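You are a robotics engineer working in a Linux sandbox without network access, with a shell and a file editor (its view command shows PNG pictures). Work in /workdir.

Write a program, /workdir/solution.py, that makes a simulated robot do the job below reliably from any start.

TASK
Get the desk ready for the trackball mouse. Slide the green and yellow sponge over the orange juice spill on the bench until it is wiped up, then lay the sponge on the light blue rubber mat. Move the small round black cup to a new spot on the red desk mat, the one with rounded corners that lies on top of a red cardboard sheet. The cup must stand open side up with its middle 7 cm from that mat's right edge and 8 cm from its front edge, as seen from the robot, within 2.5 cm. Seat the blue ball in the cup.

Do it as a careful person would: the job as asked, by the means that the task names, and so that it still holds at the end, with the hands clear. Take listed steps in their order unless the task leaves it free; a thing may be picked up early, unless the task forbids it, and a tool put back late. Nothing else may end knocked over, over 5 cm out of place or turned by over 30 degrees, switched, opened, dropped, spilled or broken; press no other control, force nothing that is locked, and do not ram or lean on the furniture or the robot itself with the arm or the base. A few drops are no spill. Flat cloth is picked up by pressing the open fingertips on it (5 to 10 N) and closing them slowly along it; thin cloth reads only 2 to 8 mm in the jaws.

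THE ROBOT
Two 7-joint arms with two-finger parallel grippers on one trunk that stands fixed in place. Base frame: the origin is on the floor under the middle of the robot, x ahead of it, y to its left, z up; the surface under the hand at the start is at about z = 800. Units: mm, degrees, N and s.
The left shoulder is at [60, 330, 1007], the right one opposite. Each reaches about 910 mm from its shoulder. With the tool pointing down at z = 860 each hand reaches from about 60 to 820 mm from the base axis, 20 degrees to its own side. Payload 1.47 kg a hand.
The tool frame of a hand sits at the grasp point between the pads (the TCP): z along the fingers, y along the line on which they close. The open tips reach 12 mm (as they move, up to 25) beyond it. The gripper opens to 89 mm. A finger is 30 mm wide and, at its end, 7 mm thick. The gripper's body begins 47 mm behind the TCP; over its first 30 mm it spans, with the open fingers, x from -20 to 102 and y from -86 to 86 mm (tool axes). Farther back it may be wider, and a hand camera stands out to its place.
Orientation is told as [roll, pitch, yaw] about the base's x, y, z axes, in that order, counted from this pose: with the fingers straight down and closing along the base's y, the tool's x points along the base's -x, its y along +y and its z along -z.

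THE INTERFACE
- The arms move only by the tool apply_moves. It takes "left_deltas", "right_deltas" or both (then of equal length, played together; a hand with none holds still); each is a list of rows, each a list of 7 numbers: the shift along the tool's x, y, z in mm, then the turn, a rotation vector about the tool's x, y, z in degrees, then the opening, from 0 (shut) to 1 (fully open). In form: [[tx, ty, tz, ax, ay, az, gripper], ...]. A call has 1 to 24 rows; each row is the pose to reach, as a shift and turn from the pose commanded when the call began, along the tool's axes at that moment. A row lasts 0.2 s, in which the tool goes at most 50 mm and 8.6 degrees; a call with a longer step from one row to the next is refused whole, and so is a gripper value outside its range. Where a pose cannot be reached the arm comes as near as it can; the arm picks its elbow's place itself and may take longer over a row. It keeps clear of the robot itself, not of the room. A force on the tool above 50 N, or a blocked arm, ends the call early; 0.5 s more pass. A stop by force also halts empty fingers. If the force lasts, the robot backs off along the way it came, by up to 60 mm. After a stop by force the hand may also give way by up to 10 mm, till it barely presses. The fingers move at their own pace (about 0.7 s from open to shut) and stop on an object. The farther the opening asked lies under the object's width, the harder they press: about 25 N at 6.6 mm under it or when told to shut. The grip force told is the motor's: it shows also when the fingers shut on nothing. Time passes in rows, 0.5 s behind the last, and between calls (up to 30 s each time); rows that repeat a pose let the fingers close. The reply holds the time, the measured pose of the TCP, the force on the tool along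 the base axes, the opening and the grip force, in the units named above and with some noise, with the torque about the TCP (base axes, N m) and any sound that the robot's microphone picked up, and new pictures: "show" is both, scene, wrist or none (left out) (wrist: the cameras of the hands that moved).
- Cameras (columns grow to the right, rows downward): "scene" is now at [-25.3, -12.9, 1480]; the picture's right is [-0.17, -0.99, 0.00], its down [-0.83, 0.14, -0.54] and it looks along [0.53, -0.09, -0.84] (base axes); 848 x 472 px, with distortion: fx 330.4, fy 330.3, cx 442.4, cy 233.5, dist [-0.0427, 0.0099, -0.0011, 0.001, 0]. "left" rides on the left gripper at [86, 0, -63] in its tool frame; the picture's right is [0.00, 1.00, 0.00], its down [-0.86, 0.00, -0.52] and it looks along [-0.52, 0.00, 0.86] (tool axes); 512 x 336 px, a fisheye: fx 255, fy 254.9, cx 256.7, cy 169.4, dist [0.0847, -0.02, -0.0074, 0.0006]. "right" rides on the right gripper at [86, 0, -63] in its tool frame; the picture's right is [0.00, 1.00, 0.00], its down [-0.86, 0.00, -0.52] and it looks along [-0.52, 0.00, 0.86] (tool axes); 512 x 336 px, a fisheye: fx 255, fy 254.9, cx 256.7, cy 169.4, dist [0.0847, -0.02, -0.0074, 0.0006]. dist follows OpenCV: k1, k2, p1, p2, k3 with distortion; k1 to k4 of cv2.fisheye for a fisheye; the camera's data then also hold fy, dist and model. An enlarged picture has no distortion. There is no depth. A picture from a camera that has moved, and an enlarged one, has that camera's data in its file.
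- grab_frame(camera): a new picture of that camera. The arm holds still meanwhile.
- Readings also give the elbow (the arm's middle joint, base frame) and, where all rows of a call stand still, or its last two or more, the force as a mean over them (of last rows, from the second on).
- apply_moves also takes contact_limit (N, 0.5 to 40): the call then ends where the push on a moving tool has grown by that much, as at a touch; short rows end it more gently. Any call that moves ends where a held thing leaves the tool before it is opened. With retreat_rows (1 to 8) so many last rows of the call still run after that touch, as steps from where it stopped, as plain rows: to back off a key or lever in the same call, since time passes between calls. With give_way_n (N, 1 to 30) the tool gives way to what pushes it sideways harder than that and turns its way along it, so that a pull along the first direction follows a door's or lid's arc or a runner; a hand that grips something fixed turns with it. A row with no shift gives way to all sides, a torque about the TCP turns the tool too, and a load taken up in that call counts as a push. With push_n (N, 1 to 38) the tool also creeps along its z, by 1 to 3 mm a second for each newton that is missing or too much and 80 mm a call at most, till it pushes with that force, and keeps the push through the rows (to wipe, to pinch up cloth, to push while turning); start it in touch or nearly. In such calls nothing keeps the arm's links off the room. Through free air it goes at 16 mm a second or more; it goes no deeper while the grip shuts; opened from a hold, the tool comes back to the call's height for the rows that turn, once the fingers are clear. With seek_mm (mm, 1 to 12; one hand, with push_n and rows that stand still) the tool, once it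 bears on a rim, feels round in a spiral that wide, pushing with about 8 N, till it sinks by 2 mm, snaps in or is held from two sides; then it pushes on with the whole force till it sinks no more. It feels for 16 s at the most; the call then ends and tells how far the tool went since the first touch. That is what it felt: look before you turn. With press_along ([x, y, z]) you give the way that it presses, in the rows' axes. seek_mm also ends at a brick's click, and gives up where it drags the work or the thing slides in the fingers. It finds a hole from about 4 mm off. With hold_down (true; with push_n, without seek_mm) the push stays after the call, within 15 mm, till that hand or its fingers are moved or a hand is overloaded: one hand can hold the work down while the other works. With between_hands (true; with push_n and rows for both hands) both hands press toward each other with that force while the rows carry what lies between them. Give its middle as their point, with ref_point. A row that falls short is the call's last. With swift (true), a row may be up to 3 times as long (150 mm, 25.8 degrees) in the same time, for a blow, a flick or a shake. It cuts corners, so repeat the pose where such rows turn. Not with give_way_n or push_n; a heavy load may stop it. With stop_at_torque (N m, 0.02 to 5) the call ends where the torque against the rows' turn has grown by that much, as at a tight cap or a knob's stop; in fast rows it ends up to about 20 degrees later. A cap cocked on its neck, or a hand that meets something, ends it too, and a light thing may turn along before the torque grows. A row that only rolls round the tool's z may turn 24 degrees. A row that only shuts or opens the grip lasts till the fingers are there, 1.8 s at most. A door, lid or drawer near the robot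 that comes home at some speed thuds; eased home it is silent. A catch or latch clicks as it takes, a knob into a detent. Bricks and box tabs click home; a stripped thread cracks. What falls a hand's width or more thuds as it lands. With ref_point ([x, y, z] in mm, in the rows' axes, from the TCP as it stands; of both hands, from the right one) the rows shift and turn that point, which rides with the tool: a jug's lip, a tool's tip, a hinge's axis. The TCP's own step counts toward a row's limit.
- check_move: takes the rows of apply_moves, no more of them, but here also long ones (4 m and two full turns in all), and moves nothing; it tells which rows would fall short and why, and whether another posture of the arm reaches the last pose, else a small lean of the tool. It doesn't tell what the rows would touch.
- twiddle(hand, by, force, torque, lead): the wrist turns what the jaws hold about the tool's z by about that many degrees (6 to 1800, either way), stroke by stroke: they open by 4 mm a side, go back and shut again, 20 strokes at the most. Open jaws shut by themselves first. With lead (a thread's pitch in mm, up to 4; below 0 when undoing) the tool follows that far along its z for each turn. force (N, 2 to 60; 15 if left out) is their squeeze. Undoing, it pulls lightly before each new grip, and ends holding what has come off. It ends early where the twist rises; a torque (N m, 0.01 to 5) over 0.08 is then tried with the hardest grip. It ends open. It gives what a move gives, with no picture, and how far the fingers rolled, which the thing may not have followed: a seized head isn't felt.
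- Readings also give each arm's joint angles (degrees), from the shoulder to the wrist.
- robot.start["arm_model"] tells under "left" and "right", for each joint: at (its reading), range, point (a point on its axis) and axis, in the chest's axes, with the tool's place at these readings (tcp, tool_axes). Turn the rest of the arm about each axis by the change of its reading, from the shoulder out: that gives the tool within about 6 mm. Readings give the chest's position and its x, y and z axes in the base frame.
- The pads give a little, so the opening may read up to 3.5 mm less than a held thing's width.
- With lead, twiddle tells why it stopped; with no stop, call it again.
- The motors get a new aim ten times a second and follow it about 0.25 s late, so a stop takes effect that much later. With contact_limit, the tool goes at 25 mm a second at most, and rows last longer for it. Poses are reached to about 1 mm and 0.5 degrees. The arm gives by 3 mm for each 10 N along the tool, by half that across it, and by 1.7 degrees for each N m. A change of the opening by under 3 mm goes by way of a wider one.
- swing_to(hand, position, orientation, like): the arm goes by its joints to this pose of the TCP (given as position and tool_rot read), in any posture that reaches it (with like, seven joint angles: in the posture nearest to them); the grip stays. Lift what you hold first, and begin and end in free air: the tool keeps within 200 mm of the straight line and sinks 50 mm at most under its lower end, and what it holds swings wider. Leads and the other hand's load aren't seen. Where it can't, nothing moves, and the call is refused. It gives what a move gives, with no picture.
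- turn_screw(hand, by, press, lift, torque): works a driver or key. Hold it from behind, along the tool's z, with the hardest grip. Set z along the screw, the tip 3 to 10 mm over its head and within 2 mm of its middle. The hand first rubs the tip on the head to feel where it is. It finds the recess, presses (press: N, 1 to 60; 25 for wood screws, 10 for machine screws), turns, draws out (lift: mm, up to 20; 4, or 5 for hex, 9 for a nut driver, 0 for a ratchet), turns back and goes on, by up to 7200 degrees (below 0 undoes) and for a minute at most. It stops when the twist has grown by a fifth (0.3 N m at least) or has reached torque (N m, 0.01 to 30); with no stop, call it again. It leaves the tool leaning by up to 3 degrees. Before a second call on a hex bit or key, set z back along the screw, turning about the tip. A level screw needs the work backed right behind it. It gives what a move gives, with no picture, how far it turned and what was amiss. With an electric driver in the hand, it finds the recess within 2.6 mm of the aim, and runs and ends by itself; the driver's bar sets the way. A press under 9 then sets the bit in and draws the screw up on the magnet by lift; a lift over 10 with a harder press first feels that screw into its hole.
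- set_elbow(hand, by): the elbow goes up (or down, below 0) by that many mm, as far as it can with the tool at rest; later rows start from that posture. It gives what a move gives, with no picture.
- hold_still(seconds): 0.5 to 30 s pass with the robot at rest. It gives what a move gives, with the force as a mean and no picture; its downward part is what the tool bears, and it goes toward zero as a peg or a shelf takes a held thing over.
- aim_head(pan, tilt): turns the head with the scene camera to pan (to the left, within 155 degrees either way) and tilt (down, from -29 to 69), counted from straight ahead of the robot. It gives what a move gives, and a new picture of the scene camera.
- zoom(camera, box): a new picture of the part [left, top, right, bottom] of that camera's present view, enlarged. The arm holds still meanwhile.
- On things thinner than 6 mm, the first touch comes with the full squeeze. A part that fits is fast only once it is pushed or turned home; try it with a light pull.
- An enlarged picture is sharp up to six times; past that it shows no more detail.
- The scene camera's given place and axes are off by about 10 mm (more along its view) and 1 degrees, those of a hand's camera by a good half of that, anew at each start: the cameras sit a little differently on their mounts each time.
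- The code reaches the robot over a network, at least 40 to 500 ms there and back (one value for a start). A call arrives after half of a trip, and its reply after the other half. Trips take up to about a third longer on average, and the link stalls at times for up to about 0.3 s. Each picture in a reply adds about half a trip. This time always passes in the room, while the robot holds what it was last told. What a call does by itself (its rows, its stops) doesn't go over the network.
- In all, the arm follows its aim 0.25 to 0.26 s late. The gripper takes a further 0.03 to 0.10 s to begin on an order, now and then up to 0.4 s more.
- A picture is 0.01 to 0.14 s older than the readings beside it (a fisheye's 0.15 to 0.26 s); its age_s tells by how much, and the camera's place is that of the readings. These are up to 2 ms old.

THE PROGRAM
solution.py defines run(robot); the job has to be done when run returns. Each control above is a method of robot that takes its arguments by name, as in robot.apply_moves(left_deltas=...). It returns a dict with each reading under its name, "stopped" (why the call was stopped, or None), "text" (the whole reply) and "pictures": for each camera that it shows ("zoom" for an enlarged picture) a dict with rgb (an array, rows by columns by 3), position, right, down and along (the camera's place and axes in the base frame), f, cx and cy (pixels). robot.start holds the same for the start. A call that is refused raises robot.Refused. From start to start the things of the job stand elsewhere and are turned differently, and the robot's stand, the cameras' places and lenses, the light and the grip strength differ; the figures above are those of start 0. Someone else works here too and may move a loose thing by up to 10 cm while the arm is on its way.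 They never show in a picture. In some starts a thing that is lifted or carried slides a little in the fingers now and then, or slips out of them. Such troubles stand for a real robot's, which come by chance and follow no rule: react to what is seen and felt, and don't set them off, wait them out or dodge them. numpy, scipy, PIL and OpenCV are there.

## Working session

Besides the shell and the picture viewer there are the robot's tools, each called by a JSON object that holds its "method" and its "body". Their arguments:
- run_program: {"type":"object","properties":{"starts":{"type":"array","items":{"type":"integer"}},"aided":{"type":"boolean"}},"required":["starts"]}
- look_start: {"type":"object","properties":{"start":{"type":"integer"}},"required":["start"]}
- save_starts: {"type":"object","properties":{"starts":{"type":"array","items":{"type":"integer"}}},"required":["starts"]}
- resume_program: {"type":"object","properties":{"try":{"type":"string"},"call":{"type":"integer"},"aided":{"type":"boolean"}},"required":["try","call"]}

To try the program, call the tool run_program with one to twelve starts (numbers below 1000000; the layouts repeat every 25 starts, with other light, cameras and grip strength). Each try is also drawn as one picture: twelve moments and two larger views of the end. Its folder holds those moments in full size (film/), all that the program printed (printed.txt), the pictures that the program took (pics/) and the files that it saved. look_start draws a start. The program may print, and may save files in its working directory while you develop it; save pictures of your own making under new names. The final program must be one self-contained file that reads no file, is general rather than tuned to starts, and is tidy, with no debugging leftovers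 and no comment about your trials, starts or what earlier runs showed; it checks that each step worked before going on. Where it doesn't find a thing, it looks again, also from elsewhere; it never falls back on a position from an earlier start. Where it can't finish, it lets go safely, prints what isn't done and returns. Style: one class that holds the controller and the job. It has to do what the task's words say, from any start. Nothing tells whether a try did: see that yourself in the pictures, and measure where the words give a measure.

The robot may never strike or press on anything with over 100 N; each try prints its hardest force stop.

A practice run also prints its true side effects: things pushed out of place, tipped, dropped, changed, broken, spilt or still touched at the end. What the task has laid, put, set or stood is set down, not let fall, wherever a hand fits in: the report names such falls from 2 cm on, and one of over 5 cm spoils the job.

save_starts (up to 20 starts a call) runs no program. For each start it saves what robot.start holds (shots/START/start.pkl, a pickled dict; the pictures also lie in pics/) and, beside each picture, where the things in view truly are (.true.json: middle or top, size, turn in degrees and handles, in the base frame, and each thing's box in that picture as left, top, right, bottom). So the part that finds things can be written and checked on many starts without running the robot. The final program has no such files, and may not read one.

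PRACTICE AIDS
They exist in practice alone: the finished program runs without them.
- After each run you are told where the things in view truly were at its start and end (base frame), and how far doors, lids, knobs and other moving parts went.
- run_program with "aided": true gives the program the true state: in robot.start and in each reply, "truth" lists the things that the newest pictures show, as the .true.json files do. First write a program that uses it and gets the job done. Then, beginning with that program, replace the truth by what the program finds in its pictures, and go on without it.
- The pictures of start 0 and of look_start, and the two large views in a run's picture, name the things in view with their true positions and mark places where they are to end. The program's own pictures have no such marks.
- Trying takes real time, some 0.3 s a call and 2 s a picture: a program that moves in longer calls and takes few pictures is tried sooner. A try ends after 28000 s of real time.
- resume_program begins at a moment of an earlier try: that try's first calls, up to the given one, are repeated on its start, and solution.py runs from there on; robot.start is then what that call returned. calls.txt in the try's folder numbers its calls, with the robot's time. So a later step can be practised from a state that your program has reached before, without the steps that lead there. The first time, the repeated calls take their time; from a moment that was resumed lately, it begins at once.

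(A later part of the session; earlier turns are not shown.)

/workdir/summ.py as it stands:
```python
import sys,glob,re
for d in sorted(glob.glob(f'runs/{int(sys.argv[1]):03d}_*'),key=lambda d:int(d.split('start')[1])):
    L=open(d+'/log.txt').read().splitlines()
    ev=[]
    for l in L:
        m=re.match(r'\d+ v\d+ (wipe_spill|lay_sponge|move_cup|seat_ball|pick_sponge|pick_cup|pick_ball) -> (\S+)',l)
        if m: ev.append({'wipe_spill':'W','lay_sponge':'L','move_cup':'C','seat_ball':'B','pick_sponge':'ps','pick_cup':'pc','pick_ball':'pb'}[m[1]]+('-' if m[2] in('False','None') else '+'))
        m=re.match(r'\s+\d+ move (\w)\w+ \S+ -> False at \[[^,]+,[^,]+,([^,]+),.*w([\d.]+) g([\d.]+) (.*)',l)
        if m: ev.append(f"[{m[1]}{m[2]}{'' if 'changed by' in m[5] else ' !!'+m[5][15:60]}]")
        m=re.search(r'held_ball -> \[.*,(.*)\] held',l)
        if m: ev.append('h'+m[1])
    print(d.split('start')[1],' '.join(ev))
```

View /workdir/tmp/a.png

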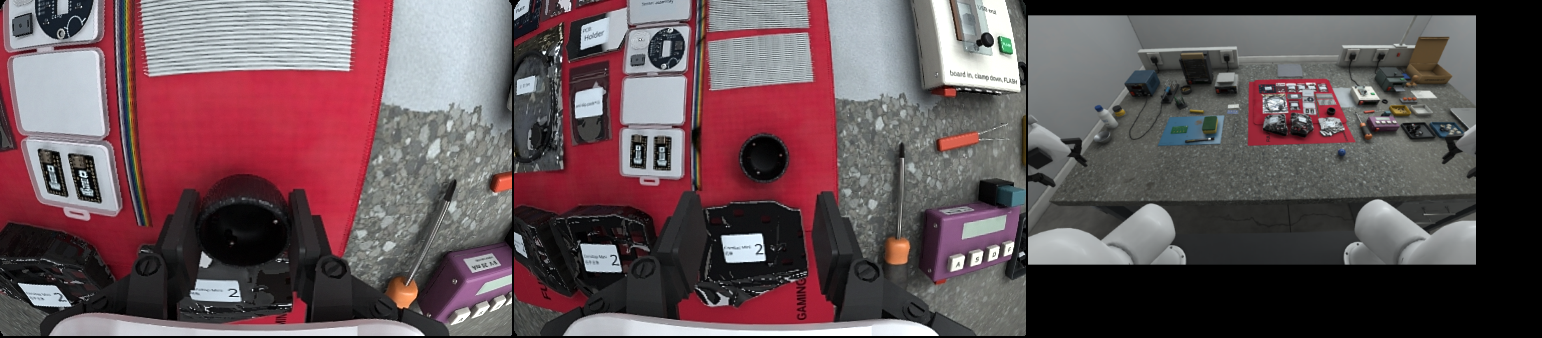

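{"method": "run_program", "body": {"starts": [1031,2207,3313,4419,5502,6610,7721,8803,9916,10023,11105,12211]}}

```text
start 1031: the program ran to its end; ended at 184 s after 131 calls; force stops 0; side effects: none; picture: runs/009_start1031/film.png
truly, at the start (base frame, mm): sponge middle [432.0, 197.0, 816.0]; silicone mat middle [640.0, 400.0, 801.0], turned -89.0 degrees; trackball cup middle [744.0, -136.0, 816.0], turned -90.0 degrees; red desk mat top [875.0, -150.0, 805.0], turned -90.0 degrees; trackball middle [438.0, -437.0, 817.0], turned -139.0 degrees; wrapped right keyboard case middle [638.0, -147.0, 828.0], turned -90.0 degrees; wrapped base plate middle [640.0, -298.0, 809.0], turned -90.0 degrees; wrapped left keyboard case middle [644.0, -14.0, 827.0], turned -90.0 degrees; leg middle [642.0, 183.0, 804.0], turned to -0.0 degrees (shut 0.0, open 4.0); pair of tweezers middle [650.0, 187.0, 804.0], turned -6.0 degrees; cable middle [729.0, -255.0, 805.0], turned to 0.0 degrees (shut -55.0, open 55.0); board brush middle [565.0, 350.0, 807.0], turned -84.0 degrees; controller board middle [755.0, -224.0, 813.0], turned -97.0 degrees; controller box middle [753.0, -211.0, 810.0], turned -96.0 degrees; controller board middle [758.0, -198.0, 813.0], turned -100.0 degrees; cable middle [758.0, -257.0, 805.0], turned to 0.0 degrees (shut -55.0, open 55.0)
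truly, at the end (base frame, mm): sponge middle [655.0, 304.0, 819.0]; silicone mat middle [640.0, 400.0, 801.0], turned -89.0 degrees; trackball cup middle [743.0, -325.0, 816.0], turned -90.0 degrees; red desk mat top [875.0, -150.0, 805.0], turned -90.0 degrees; trackball middle [743.0, -325.0, 826.0], turned -121.0 degrees; trackball cup top [743.0, -325.0, 808.0], turned -90.0 degrees; key tester switch middle [599.0, -512.0, 821.0], turned to -12.0 degrees (shut -12.0, open 12.0); brown key switch middle [569.0, -703.0, 812.0], turned 88.0 degrees; brown key switch middle [582.0, -682.0, 812.0], turned -84.0 degrees; test key s middle [626.0, -546.0, 844.0], slid to -0.0 (shut 0.0, open 4.0); test key d middle [626.0, -574.0, 844.0], slid to -0.0 (shut 0.0, open 4.0); test key a middle [626.0, -518.0, 844.0], slid to -0.0 (shut 0.0, open 4.0); test key f middle [626.0, -602.0, 844.0], slid to -0.0 (shut 0.0, open 4.0); brown key switch middle [590.0, -704.0, 812.0], turned 115.0 degrees; brown key switch middle [603.0, -685.0, 812.0], turned 146.0 degrees; brown key switch middle [584.0, -736.0, 812.0], turned -75.0 degrees
truly, parts that move: leg turns from 0 (shut) to 4 (open) degrees: -0 at the start, -0 to -0 on the way, -0 at the end; cable turns from -55 (shut) to 55 (open) degrees: 0 at the start, 0 to 0 on the way, 0 at the end; cable turns from -55 (shut) to 55 (open) degrees: 0 at the start, 0 to 0 on the way, 0 at the end; key tester switch turns from -12 (shut) to 12 (open) degrees: -12 at the start, -12 to -12 on the way, -12 at the end; test key a slides from 0 (shut) to 4 (open) mm: -0 at the start, -0 to -0 on the way, -0 at the end; test key s slides from 0 (shut) to 4 (open) mm: -0 at the start, -0 to -0 on the way, -0 at the end; test key d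 slides from 0 (shut) to 4 (open) mm: -0 at the start, -0 to -0 on the way, -0 at the end; test key f slides from 0 (shut) to 4 (open) mm: -0 at the start, -0 to -0 on the way, -0 at the end
All done.

start 2207: the program ran to its end; ended at 201 s after 132 calls; force stops 0; side effects: none; picture: runs/009_start2207/film.png
truly, at the start (base frame, mm): sponge middle [356.0, 78.0, 816.0]; silicone mat middle [640.0, 350.0, 801.0], turned -89.0 degrees; trackball cup middle [744.0, -186.0, 816.0], turned -90.0 degrees; red desk mat top [875.0, -200.0, 805.0], turned -90.0 degrees; trackball middle [446.0, -302.0, 817.0], turned -85.0 degrees; leg middle [642.0, 133.0, 804.0], turned to -0.0 degrees (shut 0.0, open 4.0); pair of tweezers middle [650.0, 137.0, 804.0], turned -6.0 degrees; board brush middle [565.0, 300.0, 807.0], turned -84.0 degrees; wrapped left keyboard case middle [644.0, -64.0, 827.0], turned -90.0 degrees; wrapped right keyboard case middle [638.0, -197.0, 828.0], turned -90.0 degrees; wrapped base plate middle [640.0, -348.0, 809.0], turned -90.0 degrees; led board middle [770.0, 160.0, 802.0], turned -95.0 degrees; green row board middle [640.0, 420.0, 805.0], turned -87.0 degrees; led board middle [820.0, 160.0, 802.0], turned -86.0 degrees; cable middle [729.0, -305.0, 805.0], turned to 0.0 degrees (shut -55.0, open 55.0); cross screwdriver middle [650.0, -510.0, 815.0], turned -2.0 degrees
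truly, at the end (base frame, mm): sponge middle [653.0, 257.0, 819.0]; silicone mat middle [640.0, 350.0, 801.0], turned -89.0 degrees; trackball cup middle [743.0, -373.0, 816.0], turned -90.0 degrees; red desk mat top [875.0, -200.0, 805.0], turned -90.0 degrees; trackball middle [743.0, -373.0, 826.0], turned -94.0 degrees; trackball cup top [743.0, -373.0, 808.0], turned -90.0 degrees; key tester switch middle [599.0, -562.0, 821.0], turned to -12.0 degrees (shut -12.0, open 12.0); test key a middle [626.0, -568.0, 844.0], slid to -0.0 (shut 0.0, open 4.0); test key s middle [626.0, -596.0, 844.0], slid to -0.0 (shut 0.0, open 4.0); test key d middle [626.0, -624.0, 844.0], slid to -0.0 (shut 0.0, open 4.0); test key f middle [626.0, -652.0, 844.0], slid to -0.0 (shut 0.0, open 4.0); brown key switch middle [569.0, -753.0, 812.0], turned 88.0 degrees; brown key switch middle [582.0, -732.0, 812.0], turned -84.0 degrees
truly, parts that move: leg turns from 0 (shut) to 4 (open) degrees: -0 at the start, -0 to -0 on the way, -0 at the end; cable turns from -55 (shut) to 55 (open) degrees: 0 at the start, 0 to 0 on the way, 0 at the end; key tester switch turns from -12 (shut) to 12 (open) degrees: -12 at the start, -12 to -12 on the way, -12 at the end; test key a slides from 0 (shut) to 4 (open) mm: -0 at the start, -0 to -0 on the way, -0 at the end; test key s slides from 0 (shut) to 4 (open) mm: -0 at the start, -0 to -0 on the way, -0 at the end; test key d slides from 0 (shut) to 4 (open) mm: -0 at the start, -0 to -0 on the way, -0 at the end; test key f slides from 0 (shut) to 4 (open) mm: -0 at the start, -0 to -0 on the way, -0 at the end; cable turns from -55 (shut) to 55 (open) degrees: 0 at the start, 0 to 0 on the way, 0 at the end
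All done.

start 3313: the program ran to its end; ended at 199 s after 132 calls; force stops 0; side effects: none; picture: runs/009_start3313/film.png
truly, at the start (base frame, mm): sponge middle [417.0, 49.0, 816.0]; silicone mat middle [590.0, 400.0, 801.0], turned -89.0 degrees; trackball cup middle [694.0, -136.0, 816.0], turned -90.0 degrees; red desk mat top [825.0, -150.0, 805.0], turned -90.0 degrees; trackball middle [398.0, -323.0, 817.0], turned -80.0 degrees; trackball cup top [694.0, -136.0, 808.0], turned -90.0 degrees; wrapped right keyboard case middle [588.0, -147.0, 828.0], turned -90.0 degrees; wrapped base plate middle [590.0, -298.0, 809.0], turned -90.0 degrees; leg middle [592.0, 183.0, 804.0], turned to -0.0 degrees (shut 0.0, open 4.0); pair of tweezers middle [600.0, 187.0, 804.0], turned -6.0 degrees; wrapped left keyboard case middle [594.0, -14.0, 827.0], turned -90.0 degrees; board brush middle [515.0, 350.0, 807.0], turned -84.0 degrees; cross screwdriver middle [600.0, -460.0, 815.0], turned -2.0 degrees; cable middle [679.0, -255.0, 805.0], turned to 0.0 degrees (shut -55.0, open 55.0); test key a middle [576.0, -518.0, 844.0], slid to -0.0 (shut 0.0, open 4.0); key tester switch middle [549.0, -512.0, 821.0], turned to -12.0 degrees (shut -12.0, open 12.0)
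truly, at the end (base frame, mm): sponge middle [605.0, 307.0, 819.0]; silicone mat middle [590.0, 400.0, 801.0], turned -89.0 degrees; trackball cup middle [693.0, -319.0, 816.0], turned -92.0 degrees; red desk mat top [825.0, -150.0, 805.0], turned -90.0 degrees; trackball middle [693.0, -319.0, 826.0], turned -82.0 degrees; trackball cup top [693.0, -319.0, 808.0], turned -92.0 degrees; key tester switch middle [549.0, -512.0, 821.0], turned to -12.0 degrees (shut -12.0, open 12.0); stem middle [511.0, -703.0, 808.0], slid to -0.0 (shut 0.0, open 4.0); test key d middle [576.0, -574.0, 844.0], slid to -0.0 (shut 0.0, open 4.0); test key s middle [576.0, -546.0, 844.0], slid to -0.0 (shut 0.0, open 4.0); brown key switch middle [519.0, -703.0, 812.0], turned 88.0 degrees; test key f middle [576.0, -602.0, 844.0], slid to -0.0 (shut 0.0, open 4.0); test key a middle [576.0, -518.0, 844.0], slid to -0.0 (shut 0.0, open 4.0); brown key switch middle [532.0, -682.0, 812.0], turned -84.0 degrees; brown key switch middle [540.0, -704.0, 812.0], turned 115.0 degrees; brown key switch middle [553.0, -685.0, 812.0], turned 146.0 degrees
truly, parts that move: leg turns from 0 (shut) to 4 (open) degrees: -0 at the start, -0 to -0 on the way, -0 at the end; cable turns from -55 (shut) to 55 (open) degrees: 0 at the start, 0 to 0 on the way, 0 at the end; test key a slides from 0 (shut) to 4 (open) mm: -0 at the start, -0 to -0 on the way, -0 at the end; key tester switch turns from -12 (shut) to 12 (open) degrees: -12 at the start, -12 to -12 on the way, -12 at the end; test key d slides from 0 (shut) to 4 (open) mm: -0 at the start, -0 to -0 on the way, -0 at the end; test key s slides from 0 (shut) to 4 (open) mm: -0 at the start, -0 to -0 on the way, -0 at the end; test key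 f slides from 0 (shut) to 4 (open) mm: -0 at the start, -0 to -0 on the way, -0 at the end; cable turns from -55 (shut) to 55 (open) degrees: 0 at the start, 0 to 0 on the way, 0 at the end
All done.

start 4419: the program ran to its end; ended at 210 s after 127 calls; force stops 0; side effects: none; picture: runs/009_start4419/film.png
truly, at the start (base frame, mm): sponge middle [398.0, -11.0, 816.0]; silicone mat middle [640.0, 350.0, 801.0], turned -89.0 degrees; trackball cup middle [744.0, -186.0, 816.0], turned -90.0 degrees; red desk mat top [875.0, -200.0, 805.0], turned -90.0 degrees; trackball middle [469.0, -351.0, 817.0], turned -49.0 degrees; leg middle [642.0, 133.0, 804.0], turned to -0.0 degrees (shut 0.0, open 4.0); pair of tweezers middle [650.0, 137.0, 804.0], turned -6.0 degrees; wrapped left keyboard case middle [644.0, -64.0, 827.0], turned -90.0 degrees; board brush middle [565.0, 300.0, 807.0], turned -84.0 degrees; wrapped right keyboard case middle [638.0, -197.0, 828.0], turned -90.0 degrees; led board middle [770.0, 160.0, 802.0], turned -95.0 degrees; wrapped base plate middle [640.0, -348.0, 809.0], turned -90.0 degrees; led board middle [820.0, 160.0, 802.0], turned -86.0 degrees
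truly, at the end (base frame, mm): sponge middle [654.0, 258.0, 819.0]; silicone mat middle [640.0, 350.0, 801.0], turned -89.0 degrees; trackball cup middle [744.0, -376.0, 816.0], turned -90.0 degrees; red desk mat top [875.0, -200.0, 805.0], turned -90.0 degrees; trackball middle [744.0, -376.0, 826.0], turned -50.0 degrees; trackball cup top [744.0, -376.0, 808.0], turned -90.0 degrees; key tester switch middle [599.0, -562.0, 821.0], turned to -12.0 degrees (shut -12.0, open 12.0); test key a middle [626.0, -568.0, 844.0], slid to -0.0 (shut 0.0, open 4.0); test key s middle [626.0, -596.0, 844.0], slid to -0.0 (shut 0.0, open 4.0); test key d middle [626.0, -624.0, 844.0], slid to -0.0 (shut 0.0, open 4.0); test key f middle [626.0, -652.0, 844.0], slid to -0.0 (shut 0.0, open 4.0); brown key switch middle [569.0, -753.0, 812.0], turned 88.0 degrees; brown key switch middle [582.0, -732.0, 812.0], turned -84.0 degrees
truly, parts that move: leg turns from 0 (shut) to 4 (open) degrees: -0 at the start, -0 to -0 on the way, -0 at the end; key tester switch turns from -12 (shut) to 12 (open) degrees: -12 at the start, -12 to -12 on the way, -12 at the end; test key a slides from 0 (shut) to 4 (open) mm: -0 at the start, -0 to -0 on the way, -0 at the end; test key s slides from 0 (shut) to 4 (open) mm: -0 at the start, -0 to -0 on the way, -0 at the end; test key d slides from 0 (shut) to 4 (open) mm: -0 at the start, -0 to -0 on the way, -0 at the end; test key f slides from 0 (shut) to 4 (open) mm: -0 at the start, -0 to -0 on the way, -0 at the end; cable turns from -55 (shut) to 55 (open) degrees: 0 at the start, 0 to 0 on the way, 0 at the end; cable turns from -55 (shut) to 55 (open) degrees: 0 at the start, 0 to 0 on the way, 0 at the end
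All done.

start 5502: the program ran to its end; ended at 178 s after 130 calls; force stops 0; side effects: none; picture: runs/009_start5502/film.png
truly, at the start (base frame, mm): sponge middle [331.0, 236.0, 816.0]; silicone mat middle [590.0, 450.0, 801.0], turned -89.0 degrees; trackball cup middle [694.0, -86.0, 816.0], turned -90.0 degrees; red desk mat top [825.0, -100.0, 805.0], turned -90.0 degrees; trackball middle [256.0, -216.0, 817.0], turned 165.0 degrees; leg middle [592.0, 233.0, 804.0], turned to -0.0 degrees (shut 0.0, open 4.0); pair of tweezers middle [600.0, 237.0, 804.0], turned -6.0 degrees; wrapped left keyboard case middle [594.0, 36.0, 827.0], turned -90.0 degrees; wrapped right keyboard case middle [588.0, -97.0, 828.0], turned -90.0 degrees; board brush middle [515.0, 400.0, 807.0], turned -84.0 degrees; wrapped base plate middle [590.0, -248.0, 809.0], turned -90.0 degrees; led board middle [720.0, 260.0, 802.0], turned -95.0 degrees; cable middle [679.0, -205.0, 805.0], turned to 0.0 degrees (shut -55.0, open 55.0); controller box middle [703.0, -161.0, 810.0], turned -96.0 degrees; controller board middle [708.0, -148.0, 813.0], turned -100.0 degrees; controller board middle [705.0, -174.0, 813.0], turned -97.0 degrees
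truly, at the end (base frame, mm): sponge middle [599.0, 351.0, 819.0]; silicone mat middle [590.0, 450.0, 801.0], turned -89.0 degrees; trackball cup middle [694.0, -273.0, 816.0], turned -91.0 degrees; red desk mat top [825.0, -100.0, 805.0], turned -90.0 degrees; trackball middle [694.0, -273.0, 826.0], turned 170.0 degrees; trackball cup top [694.0, -273.0, 808.0], turned -91.0 degrees; stem middle [511.0, -653.0, 808.0], slid to -0.0 (shut 0.0, open 4.0); brown key switch middle [519.0, -653.0, 812.0], turned 88.0 degrees; brown key switch middle [532.0, -632.0, 812.0], turned -84.0 degrees; test key f middle [576.0, -552.0, 844.0], slid to -0.0 (shut 0.0, open 4.0); test key d middle [576.0, -524.0, 844.0], slid to -0.0 (shut 0.0, open 4.0); brown key switch middle [540.0, -654.0, 812.0], turned 115.0 degrees; stem middle [532.0, -678.0, 808.0], slid to -0.0 (shut 0.0, open 4.0); key tester switch middle [549.0, -462.0, 821.0], turned to -12.0 degrees (shut -12.0, open 12.0); test key s middle [576.0, -496.0, 844.0], slid to -0.0 (shut 0.0, open 4.0); brown key switch middle [534.0, -686.0, 812.0], turned -75.0 degrees
truly, parts that move: leg turns from 0 (shut) to 4 (open) degrees: -0 at the start, -0 to -0 on the way, -0 at the end; cable turns from -55 (shut) to 55 (open) degrees: 0 at the start, 0 to 0 on the way, 0 at the end; cable turns from -55 (shut) to 55 (open) degrees: 0 at the start, 0 to 0 on the way, 0 at the end; cable turns from -55 (shut) to 55 (open) degrees: 0 at the start, 0 to 0 on the way, 0 at the end; test key f slides from 0 (shut) to 4 (open) mm: -0 at the start, -0 to -0 on the way, -0 at the end; test key d slides from 0 (shut) to 4 (open) mm: -0 at the start, -0 to -0 on the way, -0 at the end; key tester switch turns from -12 (shut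) to 12 (open) degrees: -12 at the start, -12 to -12 on the way, -12 at the end; test key s slides from 0 (shut) to 4 (open) mm: -0 at the start, -0 to -0 on the way, -0 at the end
All done.

start 6610: the program ran to its end; ended at 214 s after 155 calls; force stops 0; side effects: none; picture: runs/009_start6610/film.png
truly, at the start (base frame, mm): sponge middle [259.0, 193.0, 816.0]; silicone mat middle [590.0, 400.0, 801.0], turned -89.0 degrees; trackball cup middle [694.0, -136.0, 816.0], turned -90.0 degrees; red desk mat top [825.0, -150.0, 805.0], turned -90.0 degrees; trackball middle [233.0, -281.0, 817.0], turned -137.0 degrees; trackball cup top [694.0, -136.0, 808.0], turned -90.0 degrees; wrapped right keyboard case middle [588.0, -147.0, 828.0], turned -90.0 degrees; wrapped base plate middle [590.0, -298.0, 809.0], turned -90.0 degrees; wrapped left keyboard case middle [594.0, -14.0, 827.0], turned -90.0 degrees; leg middle [592.0, 183.0, 804.0], turned to -0.0 degrees (shut 0.0, open 4.0); pair of tweezers middle [600.0, 187.0, 804.0], turned -6.0 degrees; cable middle [679.0, -255.0, 805.0], turned to 0.0 degrees (shut -55.0, open 55.0); controller board middle [705.0, -224.0, 813.0], turned -97.0 degrees; controller box middle [703.0, -211.0, 810.0], turned -96.0 degrees; controller board middle [708.0, -198.0, 813.0], turned -100.0 degrees; cross screwdriver middle [600.0, -460.0, 815.0], turned -2.0 degrees
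truly, at the end (base frame, mm): sponge middle [602.0, 305.0, 819.0]; silicone mat middle [590.0, 400.0, 801.0], turned -89.0 degrees; trackball cup middle [695.0, -323.0, 816.0], turned -90.0 degrees; red desk mat top [825.0, -150.0, 805.0], turned -90.0 degrees; trackball middle [695.0, -323.0, 826.0], turned -138.0 degrees; trackball cup top [695.0, -323.0, 808.0], turned -90.0 degrees; key tester switch middle [549.0, -512.0, 821.0], turned to -12.0 degrees (shut -12.0, open 12.0); stem middle [511.0, -703.0, 808.0], slid to -0.0 (shut 0.0, open 4.0); test key s middle [576.0, -546.0, 844.0], slid to -0.0 (shut 0.0, open 4.0); test key d middle [576.0, -574.0, 844.0], slid to -0.0 (shut 0.0, open 4.0); brown key switch middle [519.0, -703.0, 812.0], turned 88.0 degrees; test key a middle [576.0, -518.0, 844.0], slid to -0.0 (shut 0.0, open 4.0); test key f middle [576.0, -602.0, 844.0], slid to -0.0 (shut 0.0, open 4.0); brown key switch middle [532.0, -682.0, 812.0], turned -84.0 degrees; brown key switch middle [540.0, -704.0, 812.0], turned 115.0 degrees; brown key switch middle [553.0, -685.0, 812.0], turned 146.0 degrees
truly, parts that move: leg turns from 0 (shut) to 4 (open) degrees: -0 at the start, -0 to -0 on the way, -0 at the end; cable turns from -55 (shut) to 55 (open) degrees: 0 at the start, 0 to 0 on the way, 0 at the end; cable turns from -55 (shut) to 55 (open) degrees: 0 at the start, 0 to 0 on the way, 0 at the end; cable turns from -55 (shut) to 55 (open) degrees: 0 at the start, 0 to 0 on the way, 0 at the end; key tester switch turns from -12 (shut) to 12 (open) degrees: -12 at the start, -12 to -12 on the way, -12 at the end; test key s slides from 0 (shut) to 4 (open) mm: -0 at the start, -0 to -0 on the way, -0 at the end; test key d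 slides from 0 (shut) to 4 (open) mm: -0 at the start, -0 to -0 on the way, -0 at the end; test key a slides from 0 (shut) to 4 (open) mm: -0 at the start, -0 to -0 on the way, -0 at the end
All done.

start 7721: the program ran to its end; ended at 191 s after 133 calls; force stops 0; side effects: none; picture: runs/009_start7721/film.png
truly, at the start (base frame, mm): sponge middle [389.0, 245.0, 816.0]; silicone mat middle [590.0, 400.0, 801.0], turned -89.0 degrees; trackball cup middle [694.0, -136.0, 816.0], turned -90.0 degrees; red desk mat top [825.0, -150.0, 805.0], turned -90.0 degrees; trackball middle [347.0, -171.0, 817.0], turned 131.0 degrees; trackball cup top [694.0, -136.0, 808.0], turned -90.0 degrees; wrapped right keyboard case middle [588.0, -147.0, 828.0], turned -90.0 degrees; wrapped base plate middle [590.0, -298.0, 809.0], turned -90.0 degrees; wrapped left keyboard case middle [594.0, -14.0, 827.0], turned -90.0 degrees; cable middle [679.0, -255.0, 805.0], turned to 0.0 degrees (shut -55.0, open 55.0); controller board middle [705.0, -224.0, 813.0], turned -97.0 degrees; controller box middle [703.0, -211.0, 810.0], turned -96.0 degrees; controller board middle [708.0, -198.0, 813.0], turned -100.0 degrees; cable middle [708.0, -257.0, 805.0], turned to 0.0 degrees (shut -55.0, open 55.0); cross screwdriver middle [600.0, -460.0, 815.0], turned -2.0 degrees; leg middle [592.0, 183.0, 804.0], turned to -0.0 degrees (shut 0.0, open 4.0)
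truly, at the end (base frame, mm): sponge middle [605.0, 307.0, 819.0]; silicone mat middle [590.0, 400.0, 801.0], turned -89.0 degrees; trackball cup middle [694.0, -325.0, 816.0], turned -90.0 degrees; red desk mat top [825.0, -150.0, 805.0], turned -90.0 degrees; trackball middle [694.0, -325.0, 826.0], turned 103.0 degrees; trackball cup top [694.0, -325.0, 808.0], turned -90.0 degrees; key tester switch middle [549.0, -512.0, 821.0], turned to -12.0 degrees (shut -12.0, open 12.0); stem middle [511.0, -703.0, 808.0], slid to -0.0 (shut 0.0, open 4.0); test key d middle [576.0, -574.0, 844.0], slid to -0.0 (shut 0.0, open 4.0); test key s middle [576.0, -546.0, 844.0], slid to -0.0 (shut 0.0, open 4.0); brown key switch middle [519.0, -703.0, 812.0], turned 88.0 degrees; test key f middle [576.0, -602.0, 844.0], slid to -0.0 (shut 0.0, open 4.0); test key a middle [576.0, -518.0, 844.0], slid to -0.0 (shut 0.0, open 4.0); brown key switch middle [532.0, -682.0, 812.0], turned -84.0 degrees; brown key switch middle [540.0, -704.0, 812.0], turned 115.0 degrees; brown key switch middle [553.0, -685.0, 812.0], turned 146.0 degrees
truly, parts that move: cable turns from -55 (shut) to 55 (open) degrees: 0 at the start, 0 to 0 on the way, 0 at the end; cable turns from -55 (shut) to 55 (open) degrees: 0 at the start, 0 to 0 on the way, 0 at the end; leg turns from 0 (shut) to 4 (open) degrees: -0 at the start, -0 to -0 on the way, -0 at the end; cable turns from -55 (shut) to 55 (open) degrees: 0 at the start, 0 to 0 on the way, 0 at the end; key tester switch turns from -12 (shut) to 12 (open) degrees: -12 at the start, -12 to -12 on the way, -12 at the end; test key s slides from 0 (shut) to 4 (open) mm: -0 at the start, -0 to -0 on the way, -0 at the end; test key d slides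 from 0 (shut) to 4 (open) mm: -0 at the start, -0 to -0 on the way, -0 at the end; test key a slides from 0 (shut) to 4 (open) mm: -0 at the start, -0 to -0 on the way, -0 at the end
All done.

start 8803: the program ran to its end; ended at 186 s after 132 calls; force stops 0; side effects: none; picture: runs/009_start8803/film.png
truly, at the start (base frame, mm): sponge middle [303.0, 20.0, 816.0]; silicone mat middle [590.0, 350.0, 801.0], turned -89.0 degrees; trackball cup middle [694.0, -186.0, 816.0], turned -90.0 degrees; red desk mat top [825.0, -200.0, 805.0], turned -90.0 degrees; trackball middle [236.0, -257.0, 817.0], turned 178.0 degrees; leg middle [592.0, 133.0, 804.0], turned to -0.0 degrees (shut 0.0, open 4.0); pair of tweezers middle [600.0, 137.0, 804.0], turned -6.0 degrees; wrapped left keyboard case middle [594.0, -64.0, 827.0], turned -90.0 degrees; board brush middle [515.0, 300.0, 807.0], turned -84.0 degrees; wrapped right keyboard case middle [588.0, -197.0, 828.0], turned -90.0 degrees; wrapped base plate middle [590.0, -348.0, 809.0], turned -90.0 degrees; led board middle [720.0, 160.0, 802.0], turned -95.0 degrees; cable middle [679.0, -305.0, 805.0], turned to 0.0 degrees (shut -55.0, open 55.0); led board middle [770.0, 160.0, 802.0], turned -86.0 degrees; cross screwdriver middle [600.0, -510.0, 815.0], turned -2.0 degrees; controller board middle [705.0, -274.0, 813.0], turned -97.0 degrees
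truly, at the end (base frame, mm): sponge middle [604.0, 252.0, 819.0]; silicone mat middle [590.0, 350.0, 801.0], turned -89.0 degrees; trackball cup middle [693.0, -373.0, 816.0], turned -92.0 degrees; red desk mat top [825.0, -200.0, 805.0], turned -90.0 degrees; trackball middle [693.0, -373.0, 826.0], turned 173.0 degrees; trackball cup top [693.0, -373.0, 808.0], turned -92.0 degrees; key tester switch middle [549.0, -562.0, 821.0], turned to -12.0 degrees (shut -12.0, open 12.0); test key a middle [576.0, -568.0, 844.0], slid to -0.0 (shut 0.0, open 4.0); test key s middle [576.0, -596.0, 844.0], slid to -0.0 (shut 0.0, open 4.0); test key d middle [576.0, -624.0, 844.0], slid to -0.0 (shut 0.0, open 4.0); test key f middle [576.0, -652.0, 844.0], slid to -0.0 (shut 0.0, open 4.0); brown key switch middle [519.0, -753.0, 812.0], turned 88.0 degrees; brown key switch middle [532.0, -732.0, 812.0], turned -84.0 degrees; key tester middle [603.0, -610.0, 819.0], turned -90.0 degrees; cross screwdriver middle [600.0, -510.0, 815.0], turned -2.0 degrees; brown key switch middle [553.0, -735.0, 812.0], turned 146.0 degrees
truly, parts that move: leg turns from 0 (shut) to 4 (open) degrees: -0 at the start, -0 to -0 on the way, -0 at the end; cable turns from -55 (shut) to 55 (open) degrees: 0 at the start, 0 to 0 on the way, 0 at the end; cable turns from -55 (shut) to 55 (open) degrees: 0 at the start, 0 to 0 on the way, 0 at the end; cable turns from -55 (shut) to 55 (open) degrees: 0 at the start, 0 to 0 on the way, 0 at the end; key tester switch turns from -12 (shut) to 12 (open) degrees: -12 at the start, -12 to -12 on the way, -12 at the end; test key a slides from 0 (shut) to 4 (open) mm: -0 at the start, -0 to -0 on the way, -0 at the end; test key s slides from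 0 (shut) to 4 (open) mm: -0 at the start, -0 to -0 on the way, -0 at the end; test key d slides from 0 (shut) to 4 (open) mm: -0 at the start, -0 to -0 on the way, -0 at the end
All done.

start 9916: the program ran to its end; ended at 185 s after 129 calls; force stops 0; side effects: none; picture: runs/009_start9916/film.png
truly, at the start (base frame, mm): sponge middle [424.0, 2.0, 816.0]; silicone mat middle [640.0, 350.0, 801.0], turned -89.0 degrees; trackball cup middle [744.0, -186.0, 816.0], turned -90.0 degrees; red desk mat top [875.0, -200.0, 805.0], turned -90.0 degrees; trackball middle [438.0, -447.0, 817.0], turned -163.0 degrees; leg middle [642.0, 133.0, 804.0], turned to -0.0 degrees (shut 0.0, open 4.0); pair of tweezers middle [650.0, 137.0, 804.0], turned -6.0 degrees; wrapped right keyboard case middle [638.0, -197.0, 828.0], turned -90.0 degrees; wrapped left keyboard case middle [644.0, -64.0, 827.0], turned -90.0 degrees; board brush middle [565.0, 300.0, 807.0], turned -84.0 degrees; wrapped base plate middle [640.0, -348.0, 809.0], turned -90.0 degrees; led board middle [770.0, 160.0, 802.0], turned -95.0 degrees; cable middle [729.0, -305.0, 805.0], turned to 0.0 degrees (shut -55.0, open 55.0); cross screwdriver middle [650.0, -510.0, 815.0], turned -2.0 degrees; controller board middle [755.0, -274.0, 813.0], turned -97.0 degrees; controller box middle [753.0, -261.0, 810.0], turned -96.0 degrees
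truly, at the end (base frame, mm): sponge middle [658.0, 257.0, 819.0]; silicone mat middle [640.0, 350.0, 801.0], turned -89.0 degrees; trackball cup middle [745.0, -377.0, 816.0], turned -90.0 degrees; red desk mat top [875.0, -200.0, 805.0], turned -90.0 degrees; trackball middle [745.0, -377.0, 826.0], turned -150.0 degrees; trackball cup top [745.0, -377.0, 808.0], turned -90.0 degrees; key tester switch middle [599.0, -562.0, 821.0], turned to -12.0 degrees (shut -12.0, open 12.0); test key a middle [626.0, -568.0, 844.0], slid to -0.0 (shut 0.0, open 4.0); test key s middle [626.0, -596.0, 844.0], slid to -0.0 (shut 0.0, open 4.0); test key d middle [626.0, -624.0, 844.0], slid to -0.0 (shut 0.0, open 4.0); test key f middle [626.0, -652.0, 844.0], slid to -0.0 (shut 0.0, open 4.0); brown key switch middle [569.0, -753.0, 812.0], turned 88.0 degrees; brown key switch middle [582.0, -732.0, 812.0], turned -84.0 degrees
truly, parts that move: leg turns from 0 (shut) to 4 (open) degrees: -0 at the start, -0 to -0 on the way, -0 at the end; cable turns from -55 (shut) to 55 (open) degrees: 0 at the start, 0 to 0 on the way, 0 at the end; cable turns from -55 (shut) to 55 (open) degrees: 0 at the start, 0 to 0 on the way, 0 at the end; cable turns from -55 (shut) to 55 (open) degrees: 0 at the start, 0 to 0 on the way, 0 at the end; key tester switch turns from -12 (shut) to 12 (open) degrees: -12 at the start, -12 to -12 on the way, -12 at the end; test key a slides from 0 (shut) to 4 (open) mm: -0 at the start, -0 to -0 on the way, -0 at the end; test key s slides from 0 (shut) to 4 (open) mm: -0 at the start, -0 to -0 on the way, -0 at the end; test key d slides from 0 (shut) to 4 (open) mm: -0 at the start, -0 to -0 on the way, -0 at the end
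All done.

start 10023: the program ran to its end; ended at 179 s after 131 calls; force stops 0; side effects: none; picture: runs/009_start10023/film.png
truly, at the start (base frame, mm): sponge middle [274.0, -24.0, 816.0]; silicone mat middle [590.0, 350.0, 801.0], turned -89.0 degrees; trackball cup middle [694.0, -186.0, 816.0], turned -90.0 degrees; red desk mat top [825.0, -200.0, 805.0], turned -90.0 degrees; trackball middle [323.0, -421.0, 817.0], turned 40.0 degrees; trackball cup top [694.0, -186.0, 808.0], turned -90.0 degrees; wrapped base plate middle [590.0, -348.0, 809.0], turned -90.0 degrees; cross screwdriver middle [600.0, -510.0, 815.0], turned -2.0 degrees; wrapped right keyboard case middle [588.0, -196.0, 828.0], turned -90.0 degrees; key tester switch middle [550.0, -562.0, 821.0], turned to -12.0 degrees (shut -12.0, open 12.0); test key a middle [576.0, -568.0, 844.0], slid to -0.0 (shut 0.0, open 4.0); leg middle [592.0, 133.0, 804.0], turned to -0.0 degrees (shut 0.0, open 4.0); pair of tweezers middle [600.0, 138.0, 804.0], turned -6.0 degrees; test key s middle [576.0, -596.0, 844.0], slid to -0.0 (shut 0.0, open 4.0); wrapped left keyboard case middle [594.0, -64.0, 827.0], turned -90.0 degrees; cable middle [679.0, -305.0, 805.0], turned to 0.0 degrees (shut -55.0, open 55.0)
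truly, at the end (base frame, mm): sponge middle [601.0, 255.0, 819.0]; silicone mat middle [590.0, 350.0, 801.0], turned -89.0 degrees; trackball cup middle [697.0, -373.0, 816.0], turned -91.0 degrees; red desk mat top [825.0, -200.0, 805.0], turned -90.0 degrees; trackball middle [697.0, -373.0, 826.0], turned 70.0 degrees; trackball cup top [697.0, -373.0, 808.0], turned -91.0 degrees; key tester switch middle [550.0, -562.0, 821.0], turned to -12.0 degrees (shut -12.0, open 12.0); test key a middle [576.0, -568.0, 844.0], slid to -0.0 (shut 0.0, open 4.0); test key s middle [576.0, -596.0, 844.0], slid to -0.0 (shut 0.0, open 4.0); test key d middle [576.0, -624.0, 844.0], slid to -0.0 (shut 0.0, open 4.0); test key f middle [576.0, -652.0, 844.0], slid to -0.0 (shut 0.0, open 4.0); brown key switch middle [519.0, -753.0, 812.0], turned 88.0 degrees; brown key switch middle [533.0, -732.0, 812.0], turned -84.0 degrees; key tester middle [603.0, -610.0, 819.0], turned -90.0 degrees; cross screwdriver middle [600.0, -510.0, 815.0], turned -2.0 degrees; brown key switch middle [553.0, -735.0, 812.0], turned 146.0 degrees
truly, parts that move: key tester switch turns from -12 (shut) to 12 (open) degrees: -12 at the start, -12 to -12 on the way, -12 at the end; test key a slides from 0 (shut) to 4 (open) mm: -0 at the start, -0 to -0 on the way, -0 at the end; leg turns from 0 (shut) to 4 (open) degrees: -0 at the start, -0 to -0 on the way, -0 at the end; test key s slides from 0 (shut) to 4 (open) mm: -0 at the start, -0 to -0 on the way, -0 at the end; cable turns from -55 (shut) to 55 (open) degrees: 0 at the start, 0 to 0 on the way, 0 at the end; cable turns from -55 (shut) to 55 (open) degrees: 0 at the start, 0 to 0 on the way, 0 at the end; test key d slides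 from 0 (shut) to 4 (open) mm: -0 at the start, -0 to -0 on the way, -0 at the end; cable turns from -55 (shut) to 55 (open) degrees: 0 at the start, 0 to 0 on the way, 0 at the end
All done.

start 11105: the program ran to its end; ended at 215 s after 130 calls; force stops 0; side effects: none; picture: runs/009_start11105/film.png
truly, at the start (base frame, mm): sponge middle [379.0, 124.0, 816.0]; silicone mat middle [590.0, 300.0, 801.0], turned -89.0 degrees; trackball cup middle [694.0, -236.0, 816.0], turned -90.0 degrees; red desk mat top [825.0, -250.0, 805.0], turned -90.0 degrees; trackball middle [236.0, -206.0, 817.0], turned -154.0 degrees; trackball cup top [694.0, -236.0, 808.0], turned -90.0 degrees; pair of tweezers middle [600.0, 87.0, 804.0], turned -6.0 degrees; leg middle [592.0, 83.0, 804.0], turned to -0.0 degrees (shut 0.0, open 4.0); board brush middle [515.0, 250.0, 807.0], turned -84.0 degrees; wrapped left keyboard case middle [594.0, -114.0, 827.0], turned -90.0 degrees; led board middle [720.0, 110.0, 802.0], turned -95.0 degrees; wrapped right keyboard case middle [588.0, -247.0, 828.0], turned -90.0 degrees; wrapped base plate middle [590.0, -398.0, 809.0], turned -90.0 degrees; green row board middle [590.0, 370.0, 805.0], turned -87.0 degrees; led board middle [770.0, 110.0, 802.0], turned -86.0 degrees; solder wire dispenser middle [728.0, 330.0, 807.0], turned 82.0 degrees
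truly, at the end (base frame, mm): sponge middle [606.0, 215.0, 819.0]; silicone mat middle [590.0, 300.0, 801.0], turned -89.0 degrees; trackball cup middle [692.0, -423.0, 816.0], turned -90.0 degrees; red desk mat top [825.0, -250.0, 805.0], turned -90.0 degrees; trackball middle [692.0, -423.0, 826.0], turned -161.0 degrees; trackball cup top [692.0, -423.0, 808.0], turned -90.0 degrees; key tester switch middle [549.0, -612.0, 821.0], turned to -12.0 degrees (shut -12.0, open 12.0); test key a middle [576.0, -618.0, 844.0], slid to -0.0 (shut 0.0, open 4.0); test key s middle [576.0, -646.0, 844.0], slid to -0.0 (shut 0.0, open 4.0); test key d middle [576.0, -674.0, 844.0], slid to -0.0 (shut 0.0, open 4.0); rinsing dish middle [530.0, 730.0, 815.0], turned -90.0 degrees; test key f middle [576.0, -702.0, 844.0], slid to -0.0 (shut 0.0, open 4.0); cross screwdriver middle [600.0, -560.0, 815.0], turned -2.0 degrees; key tester middle [603.0, -660.0, 819.0], turned -90.0 degrees; brown key switch middle [532.0, -782.0, 812.0], turned -84.0 degrees; brown key switch middle [519.0, -803.0, 812.0], turned 88.0 degrees
truly, parts that move: leg turns from 0 (shut) to 4 (open) degrees: -0 at the start, -0 to -0 on the way, -0 at the end; cable turns from -55 (shut) to 55 (open) degrees: 0 at the start, 0 to 0 on the way, 0 at the end; cable turns from -55 (shut) to 55 (open) degrees: 0 at the start, 0 to 0 on the way, 0 at the end; key tester switch turns from -12 (shut) to 12 (open) degrees: -12 at the start, -12 to -12 on the way, -12 at the end; test key a slides from 0 (shut) to 4 (open) mm: -0 at the start, -0 to -0 on the way, -0 at the end; test key s slides from 0 (shut) to 4 (open) mm: -0 at the start, -0 to -0 on the way, -0 at the end; test key d slides from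 0 (shut) to 4 (open) mm: -0 at the start, -0 to -0 on the way, -0 at the end; test key f slides from 0 (shut) to 4 (open) mm: -0 at the start, -0 to -0 on the way, -0 at the end
All done.

start 12211: the program ran to its end; ended at 193 s after 131 calls; force stops 0; side effects: none; picture: runs/009_start12211/film.png
truly, at the start (base frame, mm): sponge middle [315.0, 130.0, 816.0]; silicone mat middle [640.0, 400.0, 801.0], turned -89.0 degrees; trackball cup middle [744.0, -136.0, 816.0], turned -90.0 degrees; red desk mat top [875.0, -150.0, 805.0], turned -90.0 degrees; trackball middle [502.0, -368.0, 817.0], turned -166.0 degrees; trackball cup top [744.0, -136.0, 808.0], turned -90.0 degrees; leg middle [642.0, 183.0, 804.0], turned to -0.0 degrees (shut 0.0, open 4.0); pair of tweezers middle [650.0, 188.0, 804.0], turned -6.0 degrees; wrapped left keyboard case middle [644.0, -14.0, 827.0], turned -90.0 degrees; board brush middle [565.0, 350.0, 807.0], turned -84.0 degrees; wrapped right keyboard case middle [638.0, -146.0, 828.0], turned -90.0 degrees; led board middle [770.0, 210.0, 802.0], turned -95.0 degrees; wrapped base plate middle [640.0, -298.0, 809.0], turned -90.0 degrees
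truly, at the end (base frame, mm): sponge middle [656.0, 304.0, 819.0]; silicone mat middle [640.0, 400.0, 801.0], turned -89.0 degrees; trackball cup middle [744.0, -323.0, 816.0], turned -90.0 degrees; red desk mat top [875.0, -150.0, 805.0], turned -90.0 degrees; trackball middle [744.0, -323.0, 826.0], turned -159.0 degrees; trackball cup top [744.0, -323.0, 808.0], turned -90.0 degrees; stem middle [561.0, -702.0, 808.0], slid to -0.0 (shut 0.0, open 4.0); key tester switch middle [600.0, -512.0, 821.0], turned to -12.0 degrees (shut -12.0, open 12.0); brown key switch middle [569.0, -703.0, 812.0], turned 88.0 degrees; brown key switch middle [583.0, -682.0, 812.0], turned -84.0 degrees; test key s middle [626.0, -546.0, 844.0], slid to -0.0 (shut 0.0, open 4.0); test key d middle [626.0, -574.0, 844.0], slid to -0.0 (shut 0.0, open 4.0); test key a middle [626.0, -518.0, 844.0], slid to -0.0 (shut 0.0, open 4.0); test key f middle [626.0, -602.0, 844.0], slid to -0.0 (shut 0.0, open 4.0); brown key switch middle [591.0, -704.0, 812.0], turned 115.0 degrees; brown key switch middle [603.0, -685.0, 812.0], turned 146.0 degrees
truly, parts that move: leg turns from 0 (shut) to 4 (open) degrees: -0 at the start, -0 to -0 on the way, -0 at the end; key tester switch turns from -12 (shut) to 12 (open) degrees: -12 at the start, -12 to -12 on the way, -12 at the end; test key s slides from 0 (shut) to 4 (open) mm: -0 at the start, -0 to -0 on the way, -0 at the end; test key d slides from 0 (shut) to 4 (open) mm: -0 at the start, -0 to -0 on the way, -0 at the end; test key a slides from 0 (shut) to 4 (open) mm: -0 at the start, -0 to -0 on the way, -0 at the end; test key f slides from 0 (shut) to 4 (open) mm: -0 at the start, -0 to -0 on the way, -0 at the end; cable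 turns from -55 (shut) to 55 (open) degrees: 0 at the start, 0 to 0 on the way, 0 at the end; cable turns from -55 (shut) to 55 (open) degrees: 0 at the start, 0 to 0 on the way, 0 at the end
All done.
```

```bash
cd /workdir; python3 summ.py 9; grep -n -E "find_ball|locate_ball|calibrate" runs/009_start6610/log.txt | cut -c1-170 | head -24; tail -1 runs/009_start6610/log.txt
```

```text
1031 ps+ [l833.6] W- W+ [l836.6] L- L+ pc+ [r832.3] C- C+ C+ pb+ h16.6 h15.2 B- C+ B+ W+ L+ C+ C+ B+
2207 ps+ [l834.8] W- W+ [l837.8] L- L+ pc+ [r832.] C- C+ C+ pb+ h14.9 h15.2 B- C+ B+ W+ L+ C+ C+ B+
3313 ps+ [l834.6] W- W+ [l837.3] L- L+ pc+ [r832.1] C- C+ C+ pb+ h16.1 h12.3 B- C+ B+ W+ L+ C+ C+ B+
4419 ps+ [l832.9] W- W+ [l835.4] L- L+ pc+ [r832.] C- C+ C+ pb+ h14.8 h14.7 B- C+ B+ W+ L+ C+ C+ B+
5502 ps+ [l831.3] W- W+ [l834.1] L- L+ pc+ [r831.3] C- C+ C+ pb+ h18.5 h18.7 B- C+ B+ W+ L+ C+ C+ B+
6610 ps+ [l835.3] W- W+ [l837.8] L- L+ pc+ [r831.3] C- C+ C+ pb- B- C+ pb+ h18.5 h17.5 B- C+ B+ W+ L+ C+ C+ B+
7721 ps+ [l831.2] W- W+ [l833.8] L- L+ pc+ [r830.9] C- C+ C+ pb+ h16.1 h6.4 B- C+ B+ W+ L+ C+ C+ B+
8803 ps+ [l832.4] W- W+ [l835.7] L- L+ pc+ [r830.7] C- C+ C+ pb+ h19.3 h19.7 B- C+ B+ W+ L+ C+ C+ B+
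9916 ps+ [l832.4] W- W+ [l834.7] L- L+ pc+ [r829.9] C- C+ C+ pb+ h15. h18.9 B- C+ B+ W+ L+ C+ C+ B+
10023 ps+ [l836.7] W- W+ [l840.3] L- L+ pc+ [r831.8] C- C+ C+ pb+ h14.4 h13.7 B- C+ B+ W+ L+ C+ C+ B+
11105 ps+ [l834.4] W- W+ [l837.1] L- L+ pc+ [r831.2] C- C+ C+ pb+ h16.3 h16.3 B- C+ B+ W+ L+ C+ C+ B+
12211 ps+ [l836.8] W- W+ [l839.7] L- L+ pc+ [r833.2] C- C+ C+ pb+ h14.4 h15.4 B- C+ B+ W+ L+ C+ C+ B+
1:37 v8 calibrate -> None heights=(800.15,798.15)
13:56 v16 find_ball -> [234.5,-280.1,817.] 
51:147 v31 find_ball -> None 
52:150 v32 find_ball -> [234.4,-280.,817.] 
53:154 v34 find_ball -> [235.2,-279.9,817.] 
54:154 v34 find_ball -> [233.2,-280.1,817.] 
55:157 v36 find_ball -> [234.5,-280.1,817.] 
56:157 v36 find_ball -> [233.,-279.9,817.] 
57:160 v38 find_ball -> [235.7,-279.9,817.] 
58:160 v38 find_ball -> [234.4,-280.1,817.] 
59:164 v40 find_ball -> [234.3,-280.,817.] 
60:164 v40 find_ball -> [232.9,-280.1,817.] 
61:167 v42 find_ball -> [234.9,-279.8,817.] 
62:167 v42 find_ball -> [233.1,-280.1,817.] 
63:167 v42 locate_ball -> (None,None) triangle=([229.1,-281.6,809.7],[229.,-281.3,809.7])
69:170 v44 find_ball -> None 
70:173 v45 find_ball -> [234.3,-280.,817.] 
71:177 v47 find_ball -> [234.6,-279.6,817.] 
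72:177 v47 find_ball -> [234.,-280.4,817.] 
73:177 v47 locate_ball -> ([234.,-280.4,817.],view) triangle=([232.6,-280.2,814.6],[232.8,-280.7,814.6])
76:181 v48 find_ball -> [234.9,-279.8,817.] 
89:207 v54 find_ball -> [695.9,-323.1,826.] 
103:211 v61 find_ball -> [696.3,-322.7,826.] 
{'scene': '[10.2,8.5,3.,0.5,0.5,0.6]', 'left': '[-4.3,6.7,-3.,-0.4,-0.1,0.1]', 'right': '[-0.,-1.,-4.3,-0.6,0.9,-0.3]'}
```

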